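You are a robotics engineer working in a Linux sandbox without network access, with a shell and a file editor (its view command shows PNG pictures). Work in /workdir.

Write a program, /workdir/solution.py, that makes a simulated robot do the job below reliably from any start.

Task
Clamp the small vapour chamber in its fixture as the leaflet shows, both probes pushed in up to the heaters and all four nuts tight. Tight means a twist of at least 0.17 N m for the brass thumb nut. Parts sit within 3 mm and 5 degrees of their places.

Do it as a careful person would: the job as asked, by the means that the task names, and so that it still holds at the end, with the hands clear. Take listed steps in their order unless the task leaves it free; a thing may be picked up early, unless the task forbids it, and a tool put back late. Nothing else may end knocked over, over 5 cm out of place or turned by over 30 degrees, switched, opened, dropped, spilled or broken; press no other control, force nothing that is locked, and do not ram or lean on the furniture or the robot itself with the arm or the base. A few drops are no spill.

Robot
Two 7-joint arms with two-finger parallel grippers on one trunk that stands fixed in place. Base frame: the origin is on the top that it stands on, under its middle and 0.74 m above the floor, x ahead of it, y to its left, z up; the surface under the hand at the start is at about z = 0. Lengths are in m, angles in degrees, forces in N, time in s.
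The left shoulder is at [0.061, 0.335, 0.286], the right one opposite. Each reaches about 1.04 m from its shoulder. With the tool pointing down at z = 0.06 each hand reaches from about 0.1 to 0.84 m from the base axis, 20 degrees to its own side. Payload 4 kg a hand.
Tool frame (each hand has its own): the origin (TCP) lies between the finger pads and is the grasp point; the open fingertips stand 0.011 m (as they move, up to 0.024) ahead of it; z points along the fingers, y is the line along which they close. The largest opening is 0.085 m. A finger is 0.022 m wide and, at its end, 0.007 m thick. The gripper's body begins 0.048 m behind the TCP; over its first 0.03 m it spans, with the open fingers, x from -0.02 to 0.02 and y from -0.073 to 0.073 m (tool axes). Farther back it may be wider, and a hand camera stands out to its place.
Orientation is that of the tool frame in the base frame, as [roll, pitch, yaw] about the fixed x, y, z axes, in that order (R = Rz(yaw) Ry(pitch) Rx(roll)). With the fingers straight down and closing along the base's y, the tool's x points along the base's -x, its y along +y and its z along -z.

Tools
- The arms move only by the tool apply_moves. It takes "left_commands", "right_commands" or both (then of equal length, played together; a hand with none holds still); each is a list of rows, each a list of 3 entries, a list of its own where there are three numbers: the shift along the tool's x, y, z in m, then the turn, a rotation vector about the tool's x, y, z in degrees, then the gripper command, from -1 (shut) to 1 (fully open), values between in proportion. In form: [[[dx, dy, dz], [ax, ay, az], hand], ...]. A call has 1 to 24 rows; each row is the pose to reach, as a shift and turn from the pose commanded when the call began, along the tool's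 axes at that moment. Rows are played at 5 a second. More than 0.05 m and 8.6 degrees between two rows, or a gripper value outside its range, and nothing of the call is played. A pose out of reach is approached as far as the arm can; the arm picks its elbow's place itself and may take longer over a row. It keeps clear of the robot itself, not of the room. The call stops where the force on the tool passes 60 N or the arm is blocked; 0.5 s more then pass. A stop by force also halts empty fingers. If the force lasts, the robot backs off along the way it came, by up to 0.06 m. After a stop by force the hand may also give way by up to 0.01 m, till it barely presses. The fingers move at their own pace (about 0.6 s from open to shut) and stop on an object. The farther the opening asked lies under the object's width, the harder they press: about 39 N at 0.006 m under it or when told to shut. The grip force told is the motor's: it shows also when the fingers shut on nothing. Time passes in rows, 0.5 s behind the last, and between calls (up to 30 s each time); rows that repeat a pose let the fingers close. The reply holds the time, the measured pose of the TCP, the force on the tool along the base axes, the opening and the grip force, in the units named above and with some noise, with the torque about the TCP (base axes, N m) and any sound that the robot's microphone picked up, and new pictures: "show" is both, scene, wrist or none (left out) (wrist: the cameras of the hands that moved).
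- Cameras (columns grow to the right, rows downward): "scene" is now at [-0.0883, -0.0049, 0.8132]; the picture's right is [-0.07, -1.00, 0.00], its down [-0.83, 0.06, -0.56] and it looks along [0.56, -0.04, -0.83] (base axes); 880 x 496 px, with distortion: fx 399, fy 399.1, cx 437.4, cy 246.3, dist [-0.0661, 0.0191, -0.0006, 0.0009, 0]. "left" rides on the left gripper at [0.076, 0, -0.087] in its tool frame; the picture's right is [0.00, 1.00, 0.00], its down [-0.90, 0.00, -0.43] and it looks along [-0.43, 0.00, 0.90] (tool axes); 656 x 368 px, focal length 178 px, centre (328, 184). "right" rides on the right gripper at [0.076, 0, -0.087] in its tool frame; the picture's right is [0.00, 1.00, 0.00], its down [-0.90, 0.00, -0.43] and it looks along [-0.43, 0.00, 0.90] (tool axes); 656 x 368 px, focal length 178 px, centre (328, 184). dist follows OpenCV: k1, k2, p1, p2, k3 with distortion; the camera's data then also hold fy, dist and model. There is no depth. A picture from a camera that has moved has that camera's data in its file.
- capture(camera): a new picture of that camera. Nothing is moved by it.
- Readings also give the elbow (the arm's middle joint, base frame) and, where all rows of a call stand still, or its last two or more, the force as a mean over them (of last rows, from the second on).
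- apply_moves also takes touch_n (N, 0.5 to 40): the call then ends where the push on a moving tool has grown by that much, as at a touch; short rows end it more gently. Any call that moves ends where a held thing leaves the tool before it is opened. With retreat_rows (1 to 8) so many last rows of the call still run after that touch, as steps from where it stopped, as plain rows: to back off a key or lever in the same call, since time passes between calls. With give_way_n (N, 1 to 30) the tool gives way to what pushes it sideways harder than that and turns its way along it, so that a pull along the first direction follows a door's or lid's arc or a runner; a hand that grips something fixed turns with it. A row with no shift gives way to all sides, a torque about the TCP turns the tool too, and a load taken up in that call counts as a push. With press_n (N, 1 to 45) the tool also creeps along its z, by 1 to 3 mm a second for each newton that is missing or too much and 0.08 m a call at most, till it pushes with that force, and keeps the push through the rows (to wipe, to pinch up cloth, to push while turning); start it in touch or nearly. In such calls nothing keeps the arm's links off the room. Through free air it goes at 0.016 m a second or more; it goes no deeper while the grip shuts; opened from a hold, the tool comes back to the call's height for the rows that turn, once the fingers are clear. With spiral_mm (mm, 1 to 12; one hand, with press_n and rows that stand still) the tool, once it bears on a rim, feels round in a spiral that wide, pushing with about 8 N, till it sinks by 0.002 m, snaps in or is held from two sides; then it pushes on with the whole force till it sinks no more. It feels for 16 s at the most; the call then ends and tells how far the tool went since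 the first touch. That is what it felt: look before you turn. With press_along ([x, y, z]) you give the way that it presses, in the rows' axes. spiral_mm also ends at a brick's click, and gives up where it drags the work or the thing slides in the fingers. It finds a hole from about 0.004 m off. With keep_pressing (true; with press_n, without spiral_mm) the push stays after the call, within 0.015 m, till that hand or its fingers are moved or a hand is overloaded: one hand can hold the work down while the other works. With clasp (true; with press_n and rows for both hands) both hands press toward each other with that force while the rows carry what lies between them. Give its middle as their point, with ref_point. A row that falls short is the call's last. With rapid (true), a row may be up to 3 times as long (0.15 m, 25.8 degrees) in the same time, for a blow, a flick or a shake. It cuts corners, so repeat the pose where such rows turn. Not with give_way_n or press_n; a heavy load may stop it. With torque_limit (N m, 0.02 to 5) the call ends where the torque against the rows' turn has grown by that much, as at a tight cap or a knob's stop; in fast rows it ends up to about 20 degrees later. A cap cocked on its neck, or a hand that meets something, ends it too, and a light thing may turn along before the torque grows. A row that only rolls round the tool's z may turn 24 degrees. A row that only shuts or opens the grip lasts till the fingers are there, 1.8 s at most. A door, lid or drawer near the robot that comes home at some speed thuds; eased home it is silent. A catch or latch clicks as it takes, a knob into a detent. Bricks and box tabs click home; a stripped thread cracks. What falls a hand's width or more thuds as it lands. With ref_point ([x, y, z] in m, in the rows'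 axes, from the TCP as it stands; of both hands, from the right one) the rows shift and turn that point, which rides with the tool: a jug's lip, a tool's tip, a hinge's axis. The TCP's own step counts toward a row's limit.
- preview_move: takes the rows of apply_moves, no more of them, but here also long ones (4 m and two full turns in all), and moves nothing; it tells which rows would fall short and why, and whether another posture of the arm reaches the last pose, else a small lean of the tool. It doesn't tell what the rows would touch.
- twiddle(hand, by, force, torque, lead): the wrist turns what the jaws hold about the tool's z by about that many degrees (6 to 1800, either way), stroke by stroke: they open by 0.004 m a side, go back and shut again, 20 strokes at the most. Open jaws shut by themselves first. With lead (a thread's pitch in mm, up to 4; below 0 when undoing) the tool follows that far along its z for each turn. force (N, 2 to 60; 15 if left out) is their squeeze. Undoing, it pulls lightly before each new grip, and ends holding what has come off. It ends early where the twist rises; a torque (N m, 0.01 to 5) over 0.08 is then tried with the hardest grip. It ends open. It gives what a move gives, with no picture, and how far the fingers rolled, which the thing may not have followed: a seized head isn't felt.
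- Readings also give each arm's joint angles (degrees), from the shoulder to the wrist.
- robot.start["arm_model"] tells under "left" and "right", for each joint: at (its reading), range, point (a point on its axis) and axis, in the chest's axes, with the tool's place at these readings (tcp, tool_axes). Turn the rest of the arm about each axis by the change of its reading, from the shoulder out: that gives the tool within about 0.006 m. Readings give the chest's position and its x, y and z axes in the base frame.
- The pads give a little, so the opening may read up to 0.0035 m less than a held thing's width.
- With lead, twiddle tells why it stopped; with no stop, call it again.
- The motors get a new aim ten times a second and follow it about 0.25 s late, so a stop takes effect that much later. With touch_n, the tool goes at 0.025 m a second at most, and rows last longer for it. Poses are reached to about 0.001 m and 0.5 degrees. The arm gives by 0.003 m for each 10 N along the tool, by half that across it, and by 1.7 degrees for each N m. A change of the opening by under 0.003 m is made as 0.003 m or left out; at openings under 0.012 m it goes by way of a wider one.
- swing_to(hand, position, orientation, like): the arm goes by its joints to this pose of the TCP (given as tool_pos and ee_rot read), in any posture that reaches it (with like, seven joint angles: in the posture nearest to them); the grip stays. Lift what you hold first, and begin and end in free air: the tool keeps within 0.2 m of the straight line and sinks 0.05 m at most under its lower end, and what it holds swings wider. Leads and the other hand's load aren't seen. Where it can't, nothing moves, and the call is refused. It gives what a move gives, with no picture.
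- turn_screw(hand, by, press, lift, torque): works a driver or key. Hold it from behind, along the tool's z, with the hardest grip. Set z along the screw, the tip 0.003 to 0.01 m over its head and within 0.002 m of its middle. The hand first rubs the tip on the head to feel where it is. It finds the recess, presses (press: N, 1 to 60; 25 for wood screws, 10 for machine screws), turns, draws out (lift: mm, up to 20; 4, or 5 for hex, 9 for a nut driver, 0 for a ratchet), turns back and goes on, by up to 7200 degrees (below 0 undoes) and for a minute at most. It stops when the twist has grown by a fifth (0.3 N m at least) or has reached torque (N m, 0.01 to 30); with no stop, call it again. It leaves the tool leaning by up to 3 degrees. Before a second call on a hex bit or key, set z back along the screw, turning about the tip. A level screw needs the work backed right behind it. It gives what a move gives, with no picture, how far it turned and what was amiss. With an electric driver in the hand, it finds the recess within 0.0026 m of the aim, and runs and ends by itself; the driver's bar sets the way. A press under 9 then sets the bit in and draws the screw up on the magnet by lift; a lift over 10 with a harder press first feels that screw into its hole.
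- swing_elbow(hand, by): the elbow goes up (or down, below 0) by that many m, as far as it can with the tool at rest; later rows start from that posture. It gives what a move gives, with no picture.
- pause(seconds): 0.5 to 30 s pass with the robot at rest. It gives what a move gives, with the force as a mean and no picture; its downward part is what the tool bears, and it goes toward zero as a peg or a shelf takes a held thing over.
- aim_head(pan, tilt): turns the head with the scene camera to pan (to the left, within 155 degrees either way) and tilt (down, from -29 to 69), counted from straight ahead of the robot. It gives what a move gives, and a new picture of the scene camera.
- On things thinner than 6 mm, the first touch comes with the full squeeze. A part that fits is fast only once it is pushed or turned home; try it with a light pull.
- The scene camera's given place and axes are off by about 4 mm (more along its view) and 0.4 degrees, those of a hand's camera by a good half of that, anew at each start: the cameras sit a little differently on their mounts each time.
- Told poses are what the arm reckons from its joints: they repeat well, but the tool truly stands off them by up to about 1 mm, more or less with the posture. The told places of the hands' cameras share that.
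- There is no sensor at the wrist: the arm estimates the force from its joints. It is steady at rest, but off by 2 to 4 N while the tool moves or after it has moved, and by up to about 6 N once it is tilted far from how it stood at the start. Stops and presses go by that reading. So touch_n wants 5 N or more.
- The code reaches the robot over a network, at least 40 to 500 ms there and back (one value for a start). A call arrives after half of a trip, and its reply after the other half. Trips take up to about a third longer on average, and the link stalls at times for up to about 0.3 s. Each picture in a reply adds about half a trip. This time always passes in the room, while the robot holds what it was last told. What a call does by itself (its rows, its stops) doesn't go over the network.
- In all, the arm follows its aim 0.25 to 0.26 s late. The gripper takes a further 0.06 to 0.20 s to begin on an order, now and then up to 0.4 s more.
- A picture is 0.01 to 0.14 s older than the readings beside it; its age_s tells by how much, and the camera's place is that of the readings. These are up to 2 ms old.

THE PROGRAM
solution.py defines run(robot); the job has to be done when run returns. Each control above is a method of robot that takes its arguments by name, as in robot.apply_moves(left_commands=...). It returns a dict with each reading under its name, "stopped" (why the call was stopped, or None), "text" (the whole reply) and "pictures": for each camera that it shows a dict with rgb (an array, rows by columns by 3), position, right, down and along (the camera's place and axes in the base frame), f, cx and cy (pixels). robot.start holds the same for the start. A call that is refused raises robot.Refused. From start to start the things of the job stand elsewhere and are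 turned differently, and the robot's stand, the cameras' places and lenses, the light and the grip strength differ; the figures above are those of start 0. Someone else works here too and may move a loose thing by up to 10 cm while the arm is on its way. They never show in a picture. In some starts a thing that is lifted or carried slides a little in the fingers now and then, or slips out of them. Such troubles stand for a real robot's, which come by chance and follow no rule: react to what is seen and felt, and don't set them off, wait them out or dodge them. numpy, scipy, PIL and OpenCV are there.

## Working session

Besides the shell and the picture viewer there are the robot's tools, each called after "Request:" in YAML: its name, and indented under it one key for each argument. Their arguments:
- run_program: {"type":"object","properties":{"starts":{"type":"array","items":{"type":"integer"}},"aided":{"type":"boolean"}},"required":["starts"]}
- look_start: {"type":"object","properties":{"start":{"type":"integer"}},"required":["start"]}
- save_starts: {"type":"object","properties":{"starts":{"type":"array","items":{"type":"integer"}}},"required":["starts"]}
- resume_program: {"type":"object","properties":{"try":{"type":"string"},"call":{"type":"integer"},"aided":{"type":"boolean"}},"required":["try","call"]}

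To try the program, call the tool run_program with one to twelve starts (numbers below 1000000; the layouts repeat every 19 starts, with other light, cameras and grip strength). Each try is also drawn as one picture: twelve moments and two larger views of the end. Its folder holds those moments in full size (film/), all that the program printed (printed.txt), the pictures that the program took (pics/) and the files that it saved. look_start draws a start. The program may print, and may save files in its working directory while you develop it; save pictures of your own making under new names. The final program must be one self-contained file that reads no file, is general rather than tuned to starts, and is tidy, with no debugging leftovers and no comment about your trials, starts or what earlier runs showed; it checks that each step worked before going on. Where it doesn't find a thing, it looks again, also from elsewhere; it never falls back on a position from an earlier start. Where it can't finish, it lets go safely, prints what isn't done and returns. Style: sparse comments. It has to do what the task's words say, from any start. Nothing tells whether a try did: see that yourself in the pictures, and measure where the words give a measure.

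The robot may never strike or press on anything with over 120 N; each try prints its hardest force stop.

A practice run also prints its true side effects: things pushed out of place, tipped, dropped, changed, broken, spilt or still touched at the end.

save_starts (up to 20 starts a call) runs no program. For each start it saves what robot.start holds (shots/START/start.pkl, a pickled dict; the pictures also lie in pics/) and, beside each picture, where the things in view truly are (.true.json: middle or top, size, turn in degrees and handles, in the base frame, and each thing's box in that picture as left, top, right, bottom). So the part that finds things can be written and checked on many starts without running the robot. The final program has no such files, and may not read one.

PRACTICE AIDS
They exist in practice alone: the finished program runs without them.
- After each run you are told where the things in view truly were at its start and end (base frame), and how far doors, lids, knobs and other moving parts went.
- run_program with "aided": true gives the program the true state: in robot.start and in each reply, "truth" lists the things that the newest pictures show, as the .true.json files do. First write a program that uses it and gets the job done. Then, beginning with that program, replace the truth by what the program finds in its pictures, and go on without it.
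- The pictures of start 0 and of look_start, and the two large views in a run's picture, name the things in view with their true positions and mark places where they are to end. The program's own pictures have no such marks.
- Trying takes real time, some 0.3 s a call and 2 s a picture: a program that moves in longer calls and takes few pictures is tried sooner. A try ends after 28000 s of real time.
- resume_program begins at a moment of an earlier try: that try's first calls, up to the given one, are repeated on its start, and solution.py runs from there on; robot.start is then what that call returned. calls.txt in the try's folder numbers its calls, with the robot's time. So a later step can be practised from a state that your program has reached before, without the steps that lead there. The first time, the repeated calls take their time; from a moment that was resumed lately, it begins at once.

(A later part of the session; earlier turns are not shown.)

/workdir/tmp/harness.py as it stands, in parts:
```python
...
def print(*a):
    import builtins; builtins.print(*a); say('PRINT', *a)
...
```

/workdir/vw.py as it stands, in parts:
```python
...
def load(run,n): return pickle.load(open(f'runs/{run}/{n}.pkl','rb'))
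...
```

```bash
cd /workdir; sed -n 1,330p src/f_job.py
```

```text
# ---------------------------------------------------------------- the job

TWISTS = (0.3, 0.3, 0.26, 0.23, 0.2, 0.18)
PATIENCE = 36
DETOUR, HOPELESS = 10, 48
FEELERS = 9
STUDY_SIGHTS = ((-0.25, 0), (0.1, 0.65), (-0.3, -0.7))


class Plan:
    """An arm takes a part from pick to place: the seat of the step, or without a step a spot on the mat."""

    def __init__(self, cost, arm, part, grasp, pick, place, step=None):
        self.cost, self.arm, self.part, self.grasp = cost, arm, part, grasp
        self.pick, self.place, self.step = pick, place, step
        self.held = inv(grasp.offset)
        self.entered, self.route, self.short = False, [], 0.0


class Job:
    def __init__(self, robot):
        self.robot = robot
        self.arms = [Arm(robot, side) for side in ("left", "right")]
        self.active, self.bench = None, None
        self.fixtures = {}
        self.disturbed, self.jammed = False, None

    # ------------------------------------------------------------ getting about

    def room(self, arm, without=None):
        other = self.arms[arm is self.arms[0]]
        pose = other.home if other is self.active else other.aim
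        boxes = np.r_[pose @ hand(WIDEST), other.limbs(pose), other.column]
        return np.r_[boxes, self.bench.room(without)] if self.bench else boxes

    def route(self, arm, start, goal, opening, load, without=None):
        """A way that is free and that the robot's own preview passes."""
        found = routes(arm, start, goal, opening, load, self.room(arm, without))
        return next((poses for poses in itertools.islice(found, 5) if arm.reaches(poses)), None)

    def go(self, arm, goal, route=None):
        """Takes an arm through free air to a pose. The other arm goes home first."""
        if self.active not in (arm, None):
            self.park()
        self.active = arm
        if arm in self.fixtures:
            self.bench.fixture = self.fixtures[arm]
        route = route or self.route(arm, arm.aim, goal, round(arm.holding or arm.opening), arm.load)
        if route is None and not arm.holding and self.straighten(arm):
            route = self.route(arm, arm.aim, goal, round(arm.opening), NO_BOXES)
        arrived = route is not None and arm.play(route)
        arm.check_load()
        if not arrived:
            arm.shunned.append(goal)
            raise Trouble(f"the {arm.side} arm " + ("was stopped on its way" if route else "finds no way"))
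        if norm((arm.aim - arm.pose)[:3, 3]) > 1.5:
            arm.settle(goal, 1)

    def straighten(self, arm):
        """Rises above everything and swings home into a plain posture."""
        outward = arm.aim[:2, 3] - arm.shoulder[:2]
        above = tool(*(arm.shoulder[:2] + 460 * outward / norm(outward)), SAFE_HEIGHT, yaw_of(arm.aim))
        for high in (arm.home, above, at_height(arm.aim, SAFE_HEIGHT)):
            route = self.route(arm, arm.aim, high, round(arm.opening), NO_BOXES)
            if route and arm.play(route):
                arm.swing(arm.home)
                return True
        return False

    def park(self):
        arm = self.active
        if arm:
            self.go(arm, arm.home)
            if arm.joints[1] < 0 or max(abs(arm.joints[2]), abs(arm.joints[4])) > 60:
                arm.swing(arm.home)
        self.active = None

    # ------------------------------------------------------------ looking

    def scene(self, pan=None, tilt=None):
        self.park()
        reply = self.robot.capture(camera="scene") if pan is None else self.robot.aim_head(pan=pan, tilt=tilt)
        return View(reply["pictures"]["scene"], np.concatenate([arm.pose @ hand(WIDEST) for arm in self.arms]))

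    def look_at(self, arm, spot, height, sight=STUDY_SIGHTS[0], unlike=()):
        """A picture of a spot from so high above it, with the hand turned otherwise than in the given views."""
        poses = [pose for pose in vantages(arm, spot, height, sight, self.room(arm))
                 if all(abs(wrap(yaw_of(pose) - yaw_of(view.tool))) > 75 for view in unlike)]
        arm.opening = WIDEST
        for pose in poses[:9:3]:
            with contextlib.suppress(Trouble):
                self.go(arm, pose)
                return arm.look()
        raise Trouble(f"the {arm.side} hand cannot look there")

    def views_of(self, spot, height, sights):
        """Pictures of a spot along these lines of sight, by whichever hand gets there."""
        for arm in sorted(self.arms, key=lambda a: abs(norm((a.shoulder - spot)[:2]) - 480) - 120 * (a is self.active)):
            views = []
            for sight in sights:
                with contextlib.suppress(Trouble):
                    views.append(self.look_at(arm, spot, height, sight))
            if len(views) >= min(2, len(sights)):
                return views
        return []

    def survey(self):
        for arm in self.arms:
            arm.move(at_height(arm.aim, SAFE_HEIGHT))
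        for arm in self.arms:
            self.go(arm, arm.home)
        for aim in ((), (0, 60), (-35, 55), (35, 55), (0, 42)):
            scene = self.scene(*aim)
            poses, sure = find_fixture(scene)
            if sure < 0.45:
                continue
            leaflets = [find_leaflet(scene, pose) for pose in poses]
            front = int(leaflets[1][1] > leaflets[0][1])
            self.bench = Bench(poses[front], leaflets[front][0], [(0, 0)] + [arm.shoulder[:2] for arm in self.arms])
            self.bench.note(scene)
            for arm in self.arms * 2:
                with contextlib.suppress(Trouble):
                    if arm not in self.fixtures:
                        self.gauge(arm)
            if self.fixtures:
                self.fixtures = dict.fromkeys(self.arms, self.bench.fixture) | self.fixtures
                return
        raise Trouble("the fixture is not to be found")

    def gauge(self, arm):
        """Measures the fixture with this arm's own camera, from three sides."""
        pose, views = self.bench.fixture, []
        for height in (300, 220, 220):
            views.append(self.look_at(arm, apply(pose, -23 * X), height, unlike=views))
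            if len(views) == 1:
                guesses = [pose @ frame(yaw=a) for a in (-3, -1.5, 0, 1.5, 3)]
                pose = fit(PLATE, best_match(PLATE, guesses, lattice(30, 2), views[0]), views)
        pose = fit(PLATE, pose, views, (3, 3, 1, 0, 0, 2), reach=2)
        if np.mean([support(PLATE, pose, view) for view in views[1:]]) < 0.49:
            raise Trouble("the fixture cannot be measured")
        self.bench.fixture = self.fixtures[arm] = pose
        self.bench.leaflet = fit(LEAFLET, self.bench.leaflet, views, (10, 10, 0, 0, 0, 2), reach=6)
        for view in views:
            self.bench.note(view)

    def glance(self, spot, height=260):
        for view in self.views_of(spot * (1, 1, 0), height, STUDY_SIGHTS[:1]):
            self.bench.note(view)

    def locate(self, kind, spot):
        """Studies from several sides where a part lies near a spot, and how."""
        bench, best, views = self.bench, Part(kind, frame(), 0.25), []
        for _ in range(2):
            fresh = self.views_of(np.r_[spot[:2], 40 * bench.on_fixture(spot, 40)], 170 + norm(SHAPES[kind].half), STUDY_SIGHTS)
            views += fresh
            part = bench.study(kind, spot, fresh) if fresh else None
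            if part is None or part.score < 0.15:
                break
            best = part if part.score > best.score - 0.1 * best.studied else best
            if norm((part.spot - spot)[:2]) < 70:
                break
            spot = part.spot
        if best.studied:
            bench.add(best)
            if best.score > 0.45:
                bench.duds = [(other, where) for other, where in bench.duds if norm(where - best.spot) > 30]
        for view in views:
            bench.note(view)
        for step in bench.open_steps(kind) if kind != "nut" else ():
            out = bench.standing_out(best, step) if best.score > 0.4 else None
            seated = out < 1.3 if out is not None else kind == "heater" and bench.sits(step, views)
            if seated and step is not self.jammed and (kind == "probe" or self.press(step)):
                bench.forget(Part(kind, bench.seat(step)))
                bench.done.append(step)

    def follow(self, clue):
        """Looks closely at what may be a part, and takes it for none if it still does not show as one."""
        bench = self.bench
        for look, *where in ((self.glance, clue.spot, 200), (self.locate, clue.kind, clue.spot)):
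            look(*where)
            merits = [p.merit for p in bench.candidates(clue.kind) if p.overlaps(clue)]
            if not merits or max(merits) > 0.15:
                return
        bench.duds += [(clue.kind, clue.spot)] * 2

    def search(self, kind, last=None):
        """The loose parts of a kind; looks further and further afield till one is known."""
        bench, wanted = self.bench, len(self.bench.open_steps(kind))
        looks = [(self.glance, last, 280)] if last is not None else []
        looks += [(lambda *aim: bench.note(self.scene(*aim)), *aim) for aim in ((0, 60), (-35, 62), (35, 62), (0, 45))]
        spots = [apply(bench.fixture, (x, y, 0)) for y in (330, -330, 0) for x in (-200, 100)]
        spots = [spot for spot in spots if bench.open_mat(spot)]
        looks += [(self.glance, spot) for spot in spots]
        looks += [(self.locate, kind, spot) for spot in [apply(bench.fixture, -23 * X)] + spots]
        for look, *where in looks + [(lambda: None,)]:
            for clue in bench.candidates(kind)[:4]:
                if clue in bench.loose and -0.35 < bench.trust(clue) <= bench.trust(bench.candidates(kind)[0]) < 0.15:
                    self.follow(clue)
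            parts = [p for p in bench.candidates(kind) if bench.trust(p) >= 0.15]
            if parts or len(bench.open_steps(kind)) < wanted:
                return parts[:len(bench.open_steps(kind))]
            look(*where)
        bench.duds = []
        raise Trouble(f"no {kind} is to be found")

    def audit(self):
        """Looks whether what a knock could unseat is still in its seat, and if not, where it has gone."""
        bench = self.bench
        views = self.views_of(apply(bench.fixture, (-23, 0, 40)), 200, STUDY_SIGHTS) if bench.exposed() else []
        amiss = [step for step in bench.exposed()
                 if bench.sits(step, views) is False or step.kind in ("heater", "chamber") and not self.press(step)]
        for step in amiss:
            print(f"The {step.name} is not found in its seat.")
            bench.done.remove(step)
            self.locate(step.kind, bench.seat(step)[:3, 3])
        self.disturbed = False

    # ------------------------------------------------------------ planning

    def plan(self, part, step):
        """The best way to seat a part, or else to set it down where it can be taken anew."""
        plan = None
        for other in self.bench.open_steps(step.kind):
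            if other is not self.jammed and (out := self.bench.standing_out(part, other)) is not None:
                plan = self.plan_on(part, other, out)
        if plan is None and part.kind == step.kind and part.upright and part.on_mat and gap(part.boxes, self.bench.room(part)) > -1:
            plan = self.plan_direct(part, step, fine_grasps(part.kind), part)
        if plan and plan.cost < DETOUR + 6 or self.bench.pins_cradle(part):
            return plan
        relay = self.plan_relay(part)
        return relay if plan is None or relay and relay.cost + DETOUR / 2 < plan.cost else plan

    def plan_direct(self, part, step, grasps, without):
        plans = []
        for arm, grasp in itertools.product(self.arms, grasps):
            room = self.room(arm, without)
            picks = options(arm, part.kind, part.pose, grasp, grasp.opening, room)
            puts = options(arm, part.kind, self.bench.seat(step), grasp, grasp.release, room) if picks else []
            for (a, pick), (b, place) in itertools.product(picks, puts):
                spin = abs(arm.roll(pick @ grasp.offset) - arm.roll(place @ grasp.offset))
                plans.append(Plan(a + b + spin / 200 + (arm is not self.active), arm, part, grasp, pick, place, step))
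        return min(plans, key=lambda p: p.cost, default=None)

    def plan_on(self, part, step, out):
        """A way to take hold of a part that has entered its seat, to bring it home."""
        shift = out * self.bench.way(step)
        plans = [Plan(cost + (arm is not self.active), arm, part, grasp, pick, moved(pick, -shift), step)
                 for arm, grasp in itertools.product(self.arms, fine_grasps(part.kind))
                 for cost, pick in options(arm, part.kind, moved(self.bench.seat(step), shift), grasp, grasp.release, self.room(arm, part))]
        for plan in plans:
            plan.entered = True
        return min(plans, key=lambda p: p.cost, default=None)

    def places(self, part, stance):
        """Poses on the mat for a part in that stance, such that the work can go on from there."""
        for spot in itertools.islice(self.bench.free_spots(part), 0, None, 4):
            for yaw in range(0, SYMMETRY[part.kind] or 1 if stance[2, 2] > 0.99 else 360, 45):
                place = frame(*spot, yaw) @ frame(z=rest_height(part.kind, stance)) @ stance
                if self.bench.has_room(part, place) and self.handy(Part(part.kind, place), part):
                    yield place

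    def handy(self, part, without):
        """Whether a part could be fitted from where it is, or be stood up from there, or will tip over by itself."""
        if part.upright:
            return self.plan_direct(part, self.bench.open_steps(part.kind)[0], fine_grasps(part.kind)[:2], without)
        rooms = {arm: self.room(arm, without) for arm in self.arms}
        return not part.on_mat or any(strain(arm, pick @ grasp.offset, grasp.opening, room) < 25
                                      for _, grasp, pick in turnings(part, np.eye(4))[:24] for arm, room in rooms.items())

    def plan_relay(self, part):
        """A way to move a part to a better spot: upright if that can be done in one go, or else nearer to that."""
        kind, best, bound = part.kind, None, HOPELESS
        halfway = [frame(roll=90)] if kind in ("heater", "sleeve", "nut") else [frame(pitch=a) for a in (60, -60) if part.pose[2, 2] < 0]
        for stance in [np.eye(4)] + halfway:
            places = list(itertools.islice(self.places(part, stance), 16))
            rooms = {arm: self.room(arm, part) for arm in self.arms}
            for least, grasp, pick in turnings(part, stance):
                if bound < least + 8:
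                    break
                for arm, room in rooms.items():
                    cost = grasp.cost + strain(arm, pick @ grasp.offset, grasp.opening, room) + (arm is not self.active)
                    if cost < bound - 2:
                        put, place = self.best_place(arm, part, pick, grasp, places)
                        if cost + put < bound:
                            best, bound = Plan(cost + put, arm, part, grasp, pick, place), cost + put
            if best:
                return best
        return None

    def best_place(self, arm, part, pick, grasp, places):
        room, roll, found = self.room(arm, part), arm.roll(pick @ grasp.offset), []
        for n, place in enumerate(places):
            found += [(cost + n / 8 + abs(arm.roll(twin @ grasp.offset) - roll) / 100, twin)
                      for cost, twin in options(arm, part.kind, place, grasp, grasp.opening, room)]
            if len(found) > 6:
                break
        return min(found, key=lambda f: f[0], default=(np.inf, None))

    def hover(self, plan):
        """Where the tool pauses before the part goes into its place."""
        before = self.bench.way(plan.step) * (plan.step.depth + 10) if plan.step else LIFT * Z
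        return moved(plan.place @ inv(plan.held), before)

    # ------------------------------------------------------------ handling

    def approach(self, step):
        """Brings a hand over the next part to be moved, till a close look agrees with the plan."""
        bench, last = self.bench, None
        for _ in range(10):
            parts = bench.strays()[:1] or self.search(step.kind, last)
            if step in bench.done or not parts:
                return None
            parts.sort(key=lambda p: norm(p.spot - (bench.seat(step)[:3, 3] if last is None else last)) - 300 * bench.trust(p))
            sure = [part for part in parts if part.studied or part.upright and part.on_mat]
            plan = next(filter(None, (self.plan(part, step) for part in sure)), None)
            part = plan.part if plan else parts[0]
            last = part.spot
            if plan:
                arm, before = plan.arm, bench.fixture
                arm.opening = min(WIDEST, max(55, plan.grasp.width + 30))
                try:
                    self.go(arm, backed(plan.pick @ plan.grasp.offset, STAND_OFF))
                except Trouble as trouble:
                    print(f"Trying otherwise: {trouble}.")
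                    continue
                if plan.step:
                    plan.place = bench.fixture @ inv(before) @ plan.place
                view = arm.look()
```

```bash
cd /workdir; sed -n 330,620p src/f_job.py
```

```text
                view = arm.look()
                seen = [p for p in bench.note(view) if p.kind == part.kind and p.overlaps(part) and p.sure]
                if part.studied and bench.on_fixture(part.spot, 25) and not part.gone(view):
                    seen = [part]
                if seen and self.agrees(plan, seen[0], view):
                    return plan
                if seen or part.gone(view):
                    continue
            elif part.studied and part.score > 0.35 and not bench.pins_cradle(part):
                self.nudge(part)
            bench.duds += [(part.kind, part.spot)] * (part in sure)
            bench.forget(part)
            self.locate(part.kind, part.spot)
        self.start_afresh()
        raise Trouble(f"no {step.kind} can be taken")

    def start_afresh(self):
        """Forgets the false sightings and the poses that did not work."""
        self.bench.duds, self.jammed = [], None
        for arm in self.arms:
            arm.shunned = []

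    def nudge(self, part):
        """Draws a part that cannot be taken where it lies a little way into the open."""
        inward = self.bench.fixture[:3, 3] - part.spot
        pull = inward / norm(inward) * (norm(inward) > 300)
        ways = [(*stroke, arm) for arm in self.arms for stroke in strokes(arm, part, self.room(arm, part), pull)]
        if not ways:
            return
        _, start, end, arm = min(ways, key=lambda way: way[0])
        arm.opening, self.disturbed = 0, self.disturbed or self.bench.on_fixture(part.spot, 40)
        arm.shunned.append(end)
        self.go(arm, backed(start, STAND_OFF))
        arm.move(backed(start, 10), 8)
        arm.feel(backed(start, -5), 6)
        stroke = between(arm.aim, moved(arm.aim, (end - start)[:3, 3]), 3)
        arm.play(stroke, press_n=5, press_along=(-arm.aim[2, :3]).tolist(), give_way_n=10)
        arm.move(backed(arm.aim, STAND_OFF), 12)

    def agrees(self, plan, part, view):
        """Whether the plan suits a part as it is seen now; if so, the plan is brought up to date."""
        arm, kind, grasp = plan.arm, part.kind, plan.grasp
        if part.on_mat:
            pose = moved(part.pose, turn=np.degrees(np.cross(nearest_up(kind, part.pose), Z)))
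            pose = at_height(pose, self.bench.fixture[2, 3] + rest_height(kind, pose))
            part.pose = fit(part.shape, pose, [view], steady(kind, pose), 1.5)
        self.bench.add(part)
        pose = part.pose
        if plan.entered:
            out = self.bench.standing_out(part, plan.step)
            pose = pose if out is None else moved(plan.place, out * self.bench.way(plan.step))
        pick = nearest_twin(kind, pose, plan.pick)
        if distance(pick, plan.pick) > 8 or norm(turn_between(pick, plan.pick)) > 12:
            return False
        plan.part, plan.pick = part, pick
        goal = pick @ grasp.offset
        if strain(arm, goal, grasp.release if plan.entered else grasp.opening, self.room(arm, part)) == np.inf:
            arm.shunned.append(goal)
            return False
        if not plan.entered:
            plan.route = self.route(arm, moved(goal, LIFT * Z), self.hover(plan), grasp.width, plan.held @ part.shape.boxes, part)
        if plan.route is None or not arm.reaches([goal, plan.place @ grasp.offset][:1 + plan.entered]):
            arm.shunned += [goal, plan.place @ grasp.offset]
            return False
        return True

    def take(self, plan):
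        arm, grasp, kind = plan.arm, plan.grasp, plan.part.kind
        goal = plan.pick @ grasp.offset
        self.bench.forget(plan.part)
        arm.opening = grasp.release if plan.entered else grasp.opening
        arm.move(backed(goal, STAND_OFF - 8), 8)
        arm.feel(goal, 12)
        if norm((arm.pose - goal)[:3, 3]) > 3:
            arm.shunned.append(goal)
            raise Trouble(f"the fingers met something above the {kind}")
        arm.settle(goal, 0.7)
        plan.held[[0, 2], 3] = (inv(arm.pose) @ plan.pick)[[0, 2], 3]
        arm.grip(grasp.width - 14 if grasp.width > 30 else 0)
        if not -3.5 < arm.width - grasp.width < 2 and (plan.step or abs(arm.width - grasp.width) > 6):
            arm.shunned.append(goal)
            raise Trouble(f"the fingers closed to {arm.width:.0f} mm on the {kind}")
        arm.load, arm.holding = plan.held @ plan.part.shape.boxes, arm.width
        self.check_hold(plan)

    def carry(self, plan):
        """Lifts the held part gently, so as not to force one that is caught, and takes it over its place."""
        arm, start = plan.arm, plan.arm.aim
        rising = list(itertools.takewhile(lambda pose: distance(pose, start) < 0.1, plan.route[:-1]))
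        free = arm.move(rising[-1] if rising else moved(start, LIFT * Z), 5, touch_n=20)
        arm.check_load()
        if not free:
            arm.drop_load()
            arm.shunned.append(start)
            raise Trouble(f"the {plan.part.kind} is caught")
        self.go(arm, self.hover(plan), plan.route[len(rising):-1] + [self.hover(plan)])

    def check_hold(self, plan):
        """Looks how the part sits between the fingers."""
        view, shape = plan.arm.look(), plan.part.shape
        plan.arm.check_load()
        seen = inv(view.tool) @ fit(shape, view.tool @ plan.held, [view], (3, 1, 0, 0, 0, 0), 2, view.tool[:3, :3])
        plan.held[0, 3] += 0.4 * (seen - plan.held)[0, 3]

    def push(self, plan, aside=(0, 0, 0)):
        """Feels the held part home, and tells whether it has entered its seat."""
        arm, way = plan.arm, self.bench.way(plan.step)
        goal = moved(plan.place @ inv(plan.held), plan.step.thread * way + aside)
        if (arm.pose - goal)[:3, 3] @ way > -1:
            arm.feel(moved(goal, -3 * way), 8, 3.8)
        arm.check_load()
        plan.short = (arm.pose - goal)[:3, 3] @ way
        return plan.short < (1.5 if plan.step.thread else min(6, plan.step.depth / 2))

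    def insert(self, plan):
        """Puts the held part into its seat; where it does not enter, a little to one side or the other."""
        arm, step = plan.arm, plan.step
        way = self.bench.way(step)
        if plan.entered and self.push(plan):
            return
        across = self.bench.fixture[:3, 1] if step.kind == "probe" else np.cross(plan.place[:3, :3] @ plan.held[1, :3], way)
        for a, b in ((0, 0), (1.2, 0), (-1.2, 0), (0, 1), (0, -1)):
            if a or b or plan.entered:
                arm.feel(moved(arm.aim, way * ((self.hover(plan) - arm.aim)[:3, 3] @ way)), 20)
            self.check_hold(plan)
            aside = a * across + b * np.cross(way, across)
            arm.settle(moved(plan.place @ inv(plan.held), way * (step.depth + 1.5) + aside))
            if self.push(plan, aside):
                return
        arm.feel(moved(arm.aim, way * ((self.hover(plan) - arm.aim)[:3, 3] @ way)), 20)
        arm.shunned.append(plan.place @ plan.grasp.offset)
        raise Trouble(f"the {step.name} does not go in")

    def press(self, step):
        """Presses on a part in its seat with the fingertips, and tells whether it is down, as far as that can be felt."""
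        top = corners(SHAPES[step.kind].boxes)[..., 2].max() + tips(FEELERS)
        ways = [(self.fixtures[arm] @ step.seat @ tool(0, 0, top, yaw), arm) for arm in self.arms for yaw in range(0, 360, 45)]
        costs = [strain(arm, backed(pose, 5), FEELERS, self.room(arm)) + 3 * (arm is not self.active)
                 + abs(wrap(yaw_of(pose) - yaw_of(arm.aim))) / 90 for pose, arm in ways]
        if min(costs) == np.inf:
            return True
        pose, arm = ways[np.argmin(costs)]
        arm.opening = FEELERS
        self.go(arm, backed(pose, STAND_OFF))
        arm.move(backed(pose, 12), 10)
        arm.feel(backed(pose, -5), 7)
        high = (arm.pose - pose)[2, 3]
        arm.move(backed(pose, STAND_OFF), 12)
        if high > 1.5:
            self.jammed = step
        return -3.5 < high <= 1.5

    def screw(self, plan):
        """Runs a nut down its stud till it is tight. Where the fingers slip before the full twist, a lesser one must show."""
        arm = plan.arm
        arm.drop_load()
        thread = (arm.pose @ plan.held - plan.place)[2, 3]
        turns = [(900, TWISTS[0])] * round(thread / 2) + [(360, twist) for twist in TWISTS]
        if not any(arm.twiddle(by, twist) for by, twist in turns):
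            raise Trouble(f"the {plan.step.name} does not get tight")

    def set_down(self, plan):
        arm = plan.arm
        arm.feel(moved(plan.place @ inv(plan.held), -6 * Z), 7)
        arm.check_load()
        self.let_go(arm, max(plan.grasp.opening, arm.width + 10))
        if plan.part.studied:
            self.locate(plan.part.kind, plan.place[:3, 3])
        else:
            self.bench.add(Part(plan.part.kind, plan.place, 0.6))

    def let_go(self, arm, opening):
        arm.drop_load()
        arm.grip(min(WIDEST, opening))
        arm.feel(backed(arm.aim, 12), 20)
        arm.move(backed(arm.aim, STAND_OFF - 12), 12)

    def put_aside(self, plan):
        """Sets the held part down on the mat, or failing that on what is under it."""
        arm, part = plan.arm, Part(plan.part.kind, plan.arm.pose @ plan.held, studied=True)
        stance = np.eye(4) if plan.step else frame(yaw=-yaw_of(plan.place)) @ moved(plan.place, -plan.place[:3, 3])
        places = list(itertools.islice(self.places(part, stance), 16))
        plan.part, plan.step = part, None
        for _ in range(3):
            plan.place = self.best_place(arm, part, part.pose, plan.grasp, places)[1]
            with contextlib.suppress(Trouble):
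                if arm.holding and plan.place is not None:
                    self.go(arm, self.hover(plan))
                    return self.set_down(plan)
        if arm.holding:
            arm.feel(moved(arm.aim, -part.spot[2] * Z), 7)
        self.release(plan)

    def release(self, plan):
        """Gets the hand clear of a part that it has lost or missed, and finds the part again."""
        arm = plan.arm
        spot = (arm.pose @ plan.held)[:3, 3]
        self.disturbed |= self.bench.on_fixture(spot, 40)
        self.let_go(arm, max(arm.opening, arm.width + 5))
        self.locate(plan.part.kind, spot)

    def do(self, step):
        """Moves one part: into its seat, or to where it can be taken better."""
        plan = self.approach(step)
        if plan is None:
            return
        arm, step = plan.arm, plan.step
        if self.bench.on_fixture(plan.part.spot, 15) and not plan.entered:
            self.disturbed, self.jammed = True, None
        try:
            self.take(plan)
            if not plan.entered:
                self.carry(plan)
            if not step:
                return self.set_down(plan)
            self.insert(plan)
            if step.thread:
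                self.screw(plan)
        except Trouble as trouble:
            print(f"Trying again: {trouble}.")
            self.disturbed |= self.bench.on_fixture(arm.pose[:3, 3])
            return self.put_aside(plan) if arm.holding else self.release(plan)
        self.let_go(arm, max(plan.grasp.release, arm.opening))
        if self.bench.sits(step, [arm.look()]) and self.is_home(plan):
            self.bench.done.append(step)
        else:
            self.locate(step.kind, plan.place[:3, 3])

    def is_home(self, plan):
        """Whether a part was felt to go all the way in. After a second grip that says less, and the fingertips are asked."""
        if plan.step.kind == "probe":
            return -2.9 < plan.short < (3 if plan.entered else 1.5)
        return bool(plan.step.thread) or abs(plan.short) < 1.5 and not plan.entered or self.press(plan.step)

    def build(self):
        """Works through the open steps in their order, as long as there is headway."""
        bench, tries = self.bench, collections.Counter()
        while steps := bench.open_steps():
            tries[steps[0]] += 1
            if tries[steps[0]] > PATIENCE:
                raise Trouble(f"the {steps[0].name} does not get into its seat")
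            try:
                if self.disturbed and not bench.strays():
                    self.audit()
                else:
                    self.do(steps[0])
            except Trouble as trouble:
                print(f"Trying again: {trouble}.")
                tries[steps[0]] += PATIENCE // 4
            if steps[0] in bench.done:
                self.start_afresh()

    def retighten(self):
        """Goes round the nuts twice more, since each one that is drawn down may ease the others."""
        for step in [step for step in STEPS if step.thread] * 2:
            self.bench.done.remove(step)
            self.bench.add(Part(step.kind, self.bench.seat(step), 0.5, studied=True))
            self.build()

    def work(self):
        self.survey()
        self.build()
        self.retighten()
        self.audit()
        self.build()
        self.bench.done = [step for step in STEPS if not step.thread or self.press(step)]
        if self.bench.open_steps():
            raise Trouble("the stack stands too high")


def run(robot):
    job = Job(robot)
    try:
        job.work()
        print("The stack is built and clamped.")
    except Trouble as trouble:
        steps = job.bench.open_steps() if job.bench else STEPS
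        print(f"Not finished, since {trouble}. Not done: {', '.join(step.name for step in steps)}.")
    with contextlib.suppress(Trouble):
        job.park()
```

```bash
cd /workdir; ls runs/034_start305/pics runs/035_start304/pics; cat solution.py | head -40; cat runs/034_start305/printed.txt | head -40; cat runs/035_start304/printed.txt | head -40
```

```text
runs/034_start305/pics:
306_scene.json
306_scene.png
309_scene.json
309_scene.png

runs/035_start304/pics:
133_scene.json
133_scene.png
136_scene.json
136_scene.png
"""Builds the vapour chamber test stack in the order of its leaflet.

Lengths are in mm, angles in degrees, poses are 4x4 matrices in the base frame.
"""
import collections
import contextlib
import copy
import functools
import itertools

import cv2
import numpy as np
from numpy.linalg import inv, norm
from scipy import ndimage
from scipy.spatial import ConvexHull
from scipy.spatial.transform import Rotation

# ---------------------------------------------------------------- geometry

X, Y, Z = np.eye(3)
CORNERS = np.array(list(itertools.product((-1.0, 1.0), repeat=3)))


def frame(x=0.0, y=0.0, z=0.0, yaw=0.0, pitch=0.0, roll=0.0):
    pose = np.eye(4)
    pose[:3, :3] = Rotation.from_euler("xyz", [roll, pitch, yaw], degrees=True).as_matrix()
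    pose[:3, 3] = x, y, z
    return pose


def moved(pose, shift=(0, 0, 0), turn=(0, 0, 0)):
    """The pose shifted, and turned about its own origin, along the outer axes."""
    out = pose.copy()
    out[:3, :3] = cv2.Rodrigues(np.radians(turn, dtype=float))[0] @ pose[:3, :3]
    out[:3, 3] += shift
    return out


def at_height(pose, z):
    return moved(pose, Z * (z - pose[2, 3]))
time: 379.5
left_tool_pos: [0.4307, 0.56, 0.3701]
left_ee_rot: [179.8, 0.1, 30.0]
left_force: [0.9, 0.9, 0.4]
left_moment: [-0.31, 0.12, 0.11]
left_gripper_width: 0.0208
left_finger_force: 0.1
left_joint angles: [-13.7, 17.5, 26.8, 75.4, -8.0, 89.1, 9.5]
left_elbow: [0.1841, 0.3663, 0.686]
right_tool_pos: [0.689, 0.0364, 0.0438]
right_ee_rot: [-179.9, -29.9, 89.9]
right_force: [0.2, 0.4, -1.9]
right_moment: [-0.3, 0.01, -0.06]
right_gripper_width: 0.05
right_finger_force: 35.7
right_joint angles: [0.7, 78.0, -60.7, 49.7, 36.0, 57.6, 56.1]
right_elbow: [0.47, -0.3329, 0.3791]
right joints allow a turn about the tool's z of: [260.0, -130.0]
the right upper arm leant on something, up to 50 N
chest position: [0.0001, 0.0001, 0.2858]
chest axes: [[1.0, 0.0, -0.0001], [0.0, 1.0, 0.0], [0.0001, 0.0, 1.0]]
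head pan, tilt: [-26.6, 58.7]
hardest press of base, trunk or arm so far: 49 N
[  0.7  78.  -60.7  49.7  36.   57.6  56.1] [0.47, -0.3329, 0.3791] (array([ 424.9, -209.2,  455.1]), array([ 689.3, -117.9,  312.1]))
every row is in reach
time: 383.9
left_tool_pos: [0.4307, 0.56, 0.3701]
left_ee_rot: [179.8, 0.1, 30.0]
left_force: [0.9, 1.0, 0.5]
left_moment: [-0.33, 0.11, 0.12]
left_gripper_width: 0.0208
left_finger_force: 0.1
left_joint angles: [-13.7, 17.5, 26.8, 75.4, -8.0, 89.1, 9.5]
left_elbow: [0.1841, 0.3663, 0.686]
right_tool_pos: [0.6899, 0.0365, 0.0445]
right_ee_rot: [-179.9, -30.0, 89.8]
right_force: [-0.1, -0.7, -4.1]
right_moment: [0.13, 0.0, -0.12]
right_gripper_width: 0.05
right_finger_force: 35.5
time: 189.1
left_tool_pos: [0.4308, 0.56, 0.3709]
left_ee_rot: [179.9, 0.0, 29.9]
left_force: [1.2, 1.7, -0.8]
left_moment: [-0.18, 0.17, 0.05]
left_gripper_width: 0.0552
left_finger_force: 0.0
left_joint angles: [-20.3, 16.8, 16.9, 75.1, -4.9, 88.7, 6.7]
left_elbow: [0.1741, 0.378, 0.6879]
right_tool_pos: [0.8862, -0.1237, 0.0349]
right_ee_rot: [-179.9, -30.3, -16.7]
right_force: [0.8, -0.6, -0.3]
right_moment: [0.04, -0.03, 0.33]
right_gripper_width: 0.03
right_finger_force: 0.1
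right_joint angles: [18.6, 79.7, -10.3, 21.8, 32.7, 56.5, -47.9]
right_elbow: [0.454, -0.203, 0.362]
right joints allow a turn about the tool's z of: [130.0, -220.0]
the right upper arm leant on something, up to 41 N
chest position: [-0.0, 0.0001, 0.2859]
chest axes: [[1.0, 0.0, 0.0003], [0.0, 1.0, -0.0005], [-0.0003, 0.0005, 1.0]]
head pan, tilt: [0.0, 45.0]
hardest press of base, trunk or arm so far: 41 N
[ 18.6  79.7 -10.3  21.8  32.7  56.5 -47.9] [0.454, -0.203, 0.362] (array([ 448. , -188.5,  361.2]), array([736.5, -79.3, 302.1]))
every row is in reach
time: 192.3
left_tool_pos: [0.4308, 0.56, 0.371]
left_ee_rot: [179.9, 0.0, 29.9]
left_force: [1.1, 1.6, -0.6]
left_moment: [-0.16, 0.16, 0.05]
left_gripper_width: 0.0552
left_finger_force: 0.0
left_joint angles: [-20.3, 16.8, 16.9, 75.1, -4.9, 88.7, 6.7]
left_elbow: [0.1741, 0.378, 0.6879]
right_tool_pos: [0.8855, -0.1243, 0.0344]
right_ee_rot: [180.0, -30.3, -16.7]
right_force: [0.7, -0.6, -0.2]
right_moment: [0.09, 0.05, 0.32]
right_gripper_width: 0.03
right_finger_force: 0.1
```

View /workdir/runs/035_start304/pics/133_scene.png

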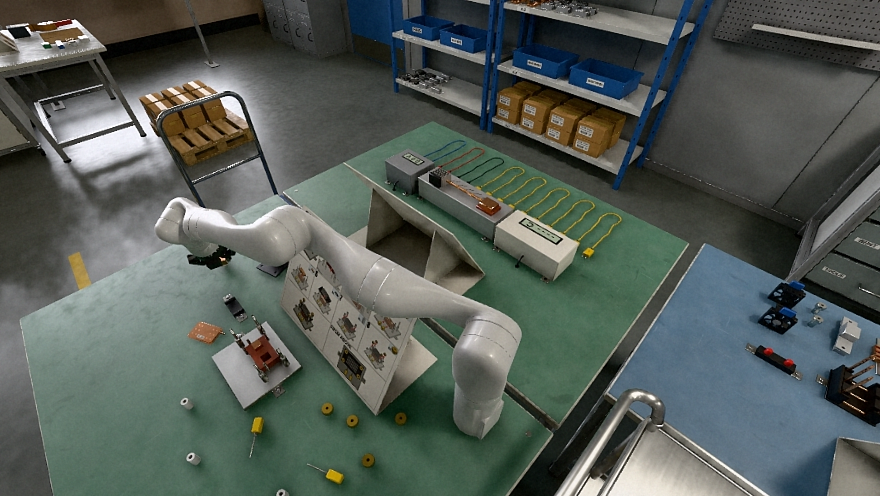

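View /workdir/runs/034_start305/pics/306_scene.png

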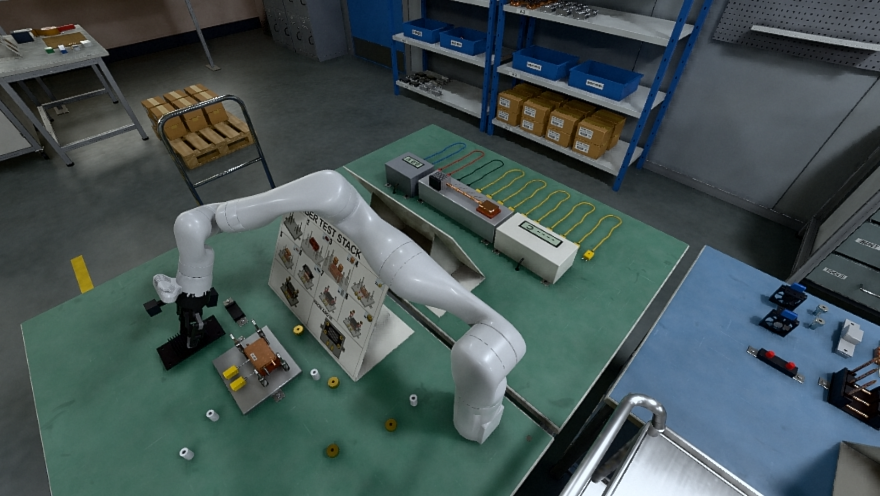

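```bash
cd /workdir; python -c "
import pickle,json
s=pickle.load(open('shots/0/start.pkl','rb'))
print(json.dumps(s['arm_model'],indent=0)[:3000].replace('\n',' '))
"; cat tmp/mock.py; cat dv.py
```

```text
{ "left": { "at": [ 7.16, 22.65, -32.86, 84.06, 12.28, 76.93, 139.26 ], "range": [ [ -175.0, 175.0 ], [ -126.0, 126.0 ], [ -175.0, 175.0 ], [ 2.0, 145.0 ], [ -175.0, 175.0 ], [ -117.0, 117.0 ], [ -175.0, 175.0 ] ], "point": [ [ 0.06, 0.33, -0.1283 ], [ 0.0607, 0.3353, 0.0 ], [ 0.1418, 0.3316, 0.1942 ], [ 0.2184, 0.3165, 0.3897 ], [ 0.3682, 0.1789, 0.3439 ], [ 0.4462, 0.1114, 0.3199 ], [ 0.4459, 0.111, 0.1525 ] ], "axis": [ [ 0.0, 0.0, -1.0 ], [ 0.1247, 0.9922, 0.0 ], [ 0.382, -0.048, 0.9229 ], [ 0.6016, 0.771, -0.2089 ], [ 0.7373, -0.6365, -0.2262 ], [ 0.6532, 0.7572, -0.0018 ], [ -0.0012, -0.0013, -1.0 ] ], "slides": [ false, false, false, false, false, false, false ], "tcp": [ 0.4457, 0.1108, 0.0104 ], "tool_axes": [ [ -1.0, 0.0007, 0.0012 ], [ 0.0007, 1.0, -0.0013 ], [ -0.0012, -0.0013, -1.0 ] ] }, "right": { "at": [ -34.33, 26.51, -64.93, 85.75, 24.03, 82.93, 148.8 ], "range": [ [ -175.0, 175.0 ], [ -126.0, 126.0 ], [ -175.0, 175.0 ], [ 2.0, 145.0 ], [ -175.0, 175.0 ], [ -117.0, 117.0 ], [ -175.0, 175.0 ] ], "point": [ [ 0.06, -0.33, -0.1283 ], [ 0.057, -0.3344, 0.0 ], [ 0.1309, -0.3927, 0.1883 ], [ 0.2057, -0.4405, 0.3791 ], [ 0.3799, -0.3282, 0.3562 ], [ 0.4698, -0.2735, 0.3433 ], [ 0.4698, -0.2733, 0.1758 ] ], "axis": [ [ 0.0, 0.0, 1.0 ], [ 0.5639, 0.8258, 0.0 ], [ -0.3686, 0.2517, -0.8949 ], [ -0.4305, 0.807, 0.4043 ], [ -0.849, -0.5141, 0.1222 ], [ -0.518, 0.8554, 0.0001 ], [ -0.0007, -0.0005, 1.0 ] ], "slides": [ false, false, false, false, false, false, false ], "tcp": [ 0.4699, -0.2732, 0.0338 ], "tool_axes": [ [ -1.0, 0.0001, -0.0007 ], [ 0.0001, 1.0, 0.0005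 ], [ 0.0007, 0.0005, -1.0 ] ] } }
import sys; sys.path.insert(0,'/workdir')
from dv import *
import core, time
def layout(n):
    f=f'/workdir/tmp/lay{n}.pkl'
    if os.path.exists(f): return pickle.load(open(f,'rb'))
    best=None; parts={}
    for k in (n,n+19,n+38):
        s=pickle.load(open(f'/workdir/shots/{k}/start.pkl','rb')); v=View(s['pictures']['scene'])
        poses,sure=find_fixture(v); L=[find_leaflet(v,p) for p in poses]; i=int(L[1][1]>L[0][1])
        if best is None or sure>best[0]: best=(sure,poses[i],L[i][0])
        for g in glob.glob(f'/workdir/shots/{k}/pics/*.true.json'):
            t=json.load(open(g)); t=t if isinstance(t,list) else t.get('things',t)
            for kind,P,_ in truths(dict(truth=t)):
                if kind in NEEDED: parts[(kind,tuple(np.round(P[:2,3]/25)))]=(kind,P)
    out=[]
    for kind,P in parts.values():
        if all(distance(P,Q)>15 for _,Q in out): out.append((kind,at_height(P,SHAPES[kind].half[2]) if kind!='chamber' else P))
    r=(best[1],best[2],out); pickle.dump(r,open(f,'wb')); return r
class Fake:
    class Refused(Exception): pass
    def __init__(s,n):
        s.start=pickle.load(open(f'/workdir/shots/{n}/start.pkl','rb')); s.state=dict(s.start); s.t=0; s.n=n; s.job=None; s.path=[]
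        s.P={d:Arm(s,d).pose for d in ('left','right')}
    def reply(s,d):
        P=s.P[d]; arm=s.job.arms[d=='right']
        s.state.update({d+'_tool_pos':P[:3,3]/1e3,d+'_ee_rot':Rotation.from_matrix(P[:3,:3]).as_euler('xyz',degrees=True),'stopped':None,'text':'rose to the torque',
          d+'_joint angles':[0,20,0,90,0,60,arm.sign*(180-arm.roll(P))]}); return dict(s.state)
    def apply_moves(s,**k):
        d='left' if 'left_commands' in k else 'right'; P0=s.P[d]; last=P0
        for sh,tu,g in k[d+'_commands']:
            P=P0@moved(np.eye(4),np.multiply(sh,1e3),tu); assert norm((P-last)[:3,3])<50.01 and norm(turn_between(P,last))<8.6,(norm((P-last)[:3,3]),norm(turn_between(P,last)))
            last=P; s.t+=.2; s.path.append((d,P,s.job.arms[d=='right'].holding))
        s.P[d]=last; s.t+=.7; w=(g+1)*42.5; s.state[d+'_gripper_width']=(w if w>1 and not (hasattr(s,'plan') and abs(w-s.plan.grasp.width+14)<.01) else s.plan.grasp.width)/1e3; return s.reply(d)
    def preview_move(s,**k): return {}
    def twiddle(s,hand,**k): s.state[hand+'_gripper_width']=.033; return s.reply(hand)
    def swing_to(s,hand,position,orientation,like): print('SWING'); s.P[hand]=frame(*np.multiply(position,1e3),*orientation[::-1]); return s.reply(hand)
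class Dummy:
    def sees(s,p): return np.ones(len(p),bool)
    def has(s,c,p): return np.ones(len(p),bool)
def look(arm): d=Dummy(); d.tool=arm.pose; return d
Arm.look=look; Bench.note=lambda s,v:list(s.loose); Bench.sits=lambda *a:True; Job.check_hold=lambda *a:None; core.fit=lambda shape,pose,*a,**k:pose; Part.gone=lambda *a:False
def loc(s,kind,spot):
    print('LOCATE',kind,spot.round()); pl=getattr(s.robot,'plan',None)
    if pl and pl.part.kind==kind and not pl.step and norm(pl.place[:3,3]-spot)<1: s.bench.add(Part(kind,pl.place,.9,studied=True))
    else: s.bench.add(Part(kind,[P for k,P in layout(s.robot.n)[2] if k==kind][0],.9,studied=True))
Job.locate=loc
def push(s,plan,aside=(0,0,0)): plan.arm.move(plan.place@inv(plan.held)); return True
Job.push=push; Job.audit=lambda s:setattr(s,'disturbed',False)
def home(s,plan):
    t=s.robot.t
    if plan.step.kind!='probe' and (s.press(plan.step) or s.robot.t-t>25): print('   PRESS',plan.step.name,round(s.robot.t-t))
    return True
Job.is_home=home
take=Job.take
def t2(s,plan):
    s.robot.plan=plan
    if not plan.step or plan.cost>22 or VERBOSE: print('  ',plan.part.kind,plan.part.spot[:2].round(),plan.arm.side,'cost %.1f'%plan.cost,'tilt',slant(plan.pick@plan.grasp.offset).round(),slant(plan.place@plan.grasp.offset).round(),'w',plan.grasp.width,'to',plan.step.name if plan.step else plan.place[:3,3].round(),'rows',len(plan.route))
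    take(s,plan)
Job.take=t2; VERBOSE=0
def make(n):
    F,Lf,parts=layout(n); r=Fake(n); j=Job(r); r.job=j
    for arm in j.arms: arm.move(at_height(arm.aim,SAFE_HEIGHT))
    for arm in j.arms: j.go(arm,arm.home)
    j.park(); j.bench=Bench(F,Lf,[(0,0)]+[a.shoulder[:2] for a in j.arms]); j.bench.bare[:]=True; j.fixtures={a:F for a in j.arms}; j.bench.loose=[Part(k,P) for k,P in parts]
    return j
if __name__=='__main__':
  for n in map(int,sys.argv[1:]):
    t=time.process_time(); j=make(n); print('layout',n,len(j.bench.loose))
    try:
        for arm in j.arms:
            vs=[]
            for h in (300,220,220): vs.append(j.look_at(arm,apply(j.bench.fixture,-23*X),h,unlike=vs))
        j.build(); print('   audit views',len(j.views_of(apply(j.bench.fixture, (-23, 0, 40)), 200, STUDY_SIGHTS))); j.park()
    except Trouble as e: print('FAILED',e)
    print('   robot',round(j.robot.t),'cpu',round(time.process_time()-t)); pickle.dump((j.robot.path,j.bench.fixture,j.bench.leaflet),open(f'/workdir/tmp/path{n}.pkl','wb'))
import sys; sys.path.insert(0,'/workdir')
from core import *
import pickle,json,glob,os
np.set_printoptions(precision=2,suppress=True,linewidth=200)
def rel(a, b):
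    d = inv(a) @ b
    return np.r_[d[:3, 3], turn_between(np.eye(4), d)]
def picture(f):
    p=json.load(open(f[:-4]+'.json')); p['rgb']=cv2.imread(f)[...,::-1].copy(); return p
def logs(run):
    run=glob.glob(f'/workdir/runs/{run}*')[0]
    L=pickle.load(open(run+'/log.pkl','rb'))
    fs=sorted(f for f in glob.glob(run+'/pics/*.png') if not os.path.basename(f).startswith('000_') and 'scene' not in f)
    fs.sort(key=lambda f:int(os.path.basename(f).split('_')[0]))
    pos=np.array([json.load(open(f[:-4]+'.json'))['position'] for f in fs])*1e3; k=0
    for e in L:
        while norm(pos[k]-e['told'][:3,3])>3: k+=1
        e['file']=fs[k]; k+=1
    return L
def view(e):
    p=picture(e['file']); v=View(p,e['tool']@hand(e['width'])[:7]); v.told,v.pose,v.tool,v.rgb=e['told'],e['pose'],e['tool'],p['rgb']; return v
def show(v,centre,r=60,s=5,marks=(),gamma=1.,flip=True,ry=None):
    ry=ry or r
    u0,v0=np.round(v.project(np.array([centre],float))[0]).astype(int)-(r,ry)
    im=cv2.warpAffine(np.ascontiguousarray(v.rgb[...,::-1]),np.array([[s,0,-u0*s],[0,s,-v0*s]],float),(2*r*s,2*ry*s),flags=cv2.INTER_CUBIC)
    im=(255*(im/255.)**gamma).astype(np.uint8)
    for k,pts in enumerate(marks):
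        for p in (v.project(np.array(pts,float))-(u0,v0))*s: cv2.circle(im,tuple(np.round(p).astype(int)),1,[(255,255,0),(0,0,255),(255,0,255),(0,255,255)][k%4],-1)
    return np.ascontiguousarray(im[::-1,::-1]) if flip else im
def grid(ims,n):
    h=max(i.shape[0] for i in ims); w=max(i.shape[1] for i in ims)
    ims=[np.pad(i,((0,h-i.shape[0]),(0,w-i.shape[1]),(0,0))) for i in ims]
    while len(ims)%n: ims.append(ims[0]*0)
    return np.vstack([np.hstack(ims[k:k+n]) for k in range(0,len(ims),n)])
def save(ims,n=2,name='a'): cv2.imwrite(f'/workdir/tmp/{name}.png',grid(ims,n))
def wire(boxes,n=14):
    C=corners(boxes); out=[]
    for c in C:
        for i in range(8):
            for b in (1,2,4):
                if not i&b: out+=list(np.linspace(c[i],c[i|b],n))
    return np.array(out)
def logs(run):
    run='/workdir/runs/'+run
    L=pickle.load(open(run+'/log.pkl','rb'))
    fs=[f for f in glob.glob(run+'/pics/*.png') if not os.path.basename(f).startswith('000_') and 'scene' not in f]
    fs.sort(key=lambda f:int(os.path.basename(f).split('_')[0]))
    pos=np.array([json.load(open(f[:-4]+'.json'))['position'] for f in fs])*1e3; k=0
    for e in L:
        while k<len(fs) and norm(pos[k]-e['told'][:3,3])>3: k+=1
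        e['file']=fs[k] if k<len(fs) else None; k+=1
    return L
def at(L,n): return min(L,key=lambda e:abs(e.get('n',0)-n))
def truths(e):
    out=[]
    for t in e['truth'] or []:
        n=t['name'].split()[-1]; P=frame(*np.array(t['centre'])*1e3,t['yaw'])
        if n=='probe': P=P@frame(yaw=90,y=-25)
        if n=='chamber': P=P@frame(-7)
        if n=='sink': P=P@frame(z=-12)
        if n!='leaflet': out.append((n,P,t))
    return out
def full(v,s=1): return cv2.resize(np.ascontiguousarray(v.rgb[::-1,::-1,::-1]),None,fx=s,fy=s,interpolation=cv2.INTER_CUBIC)
```

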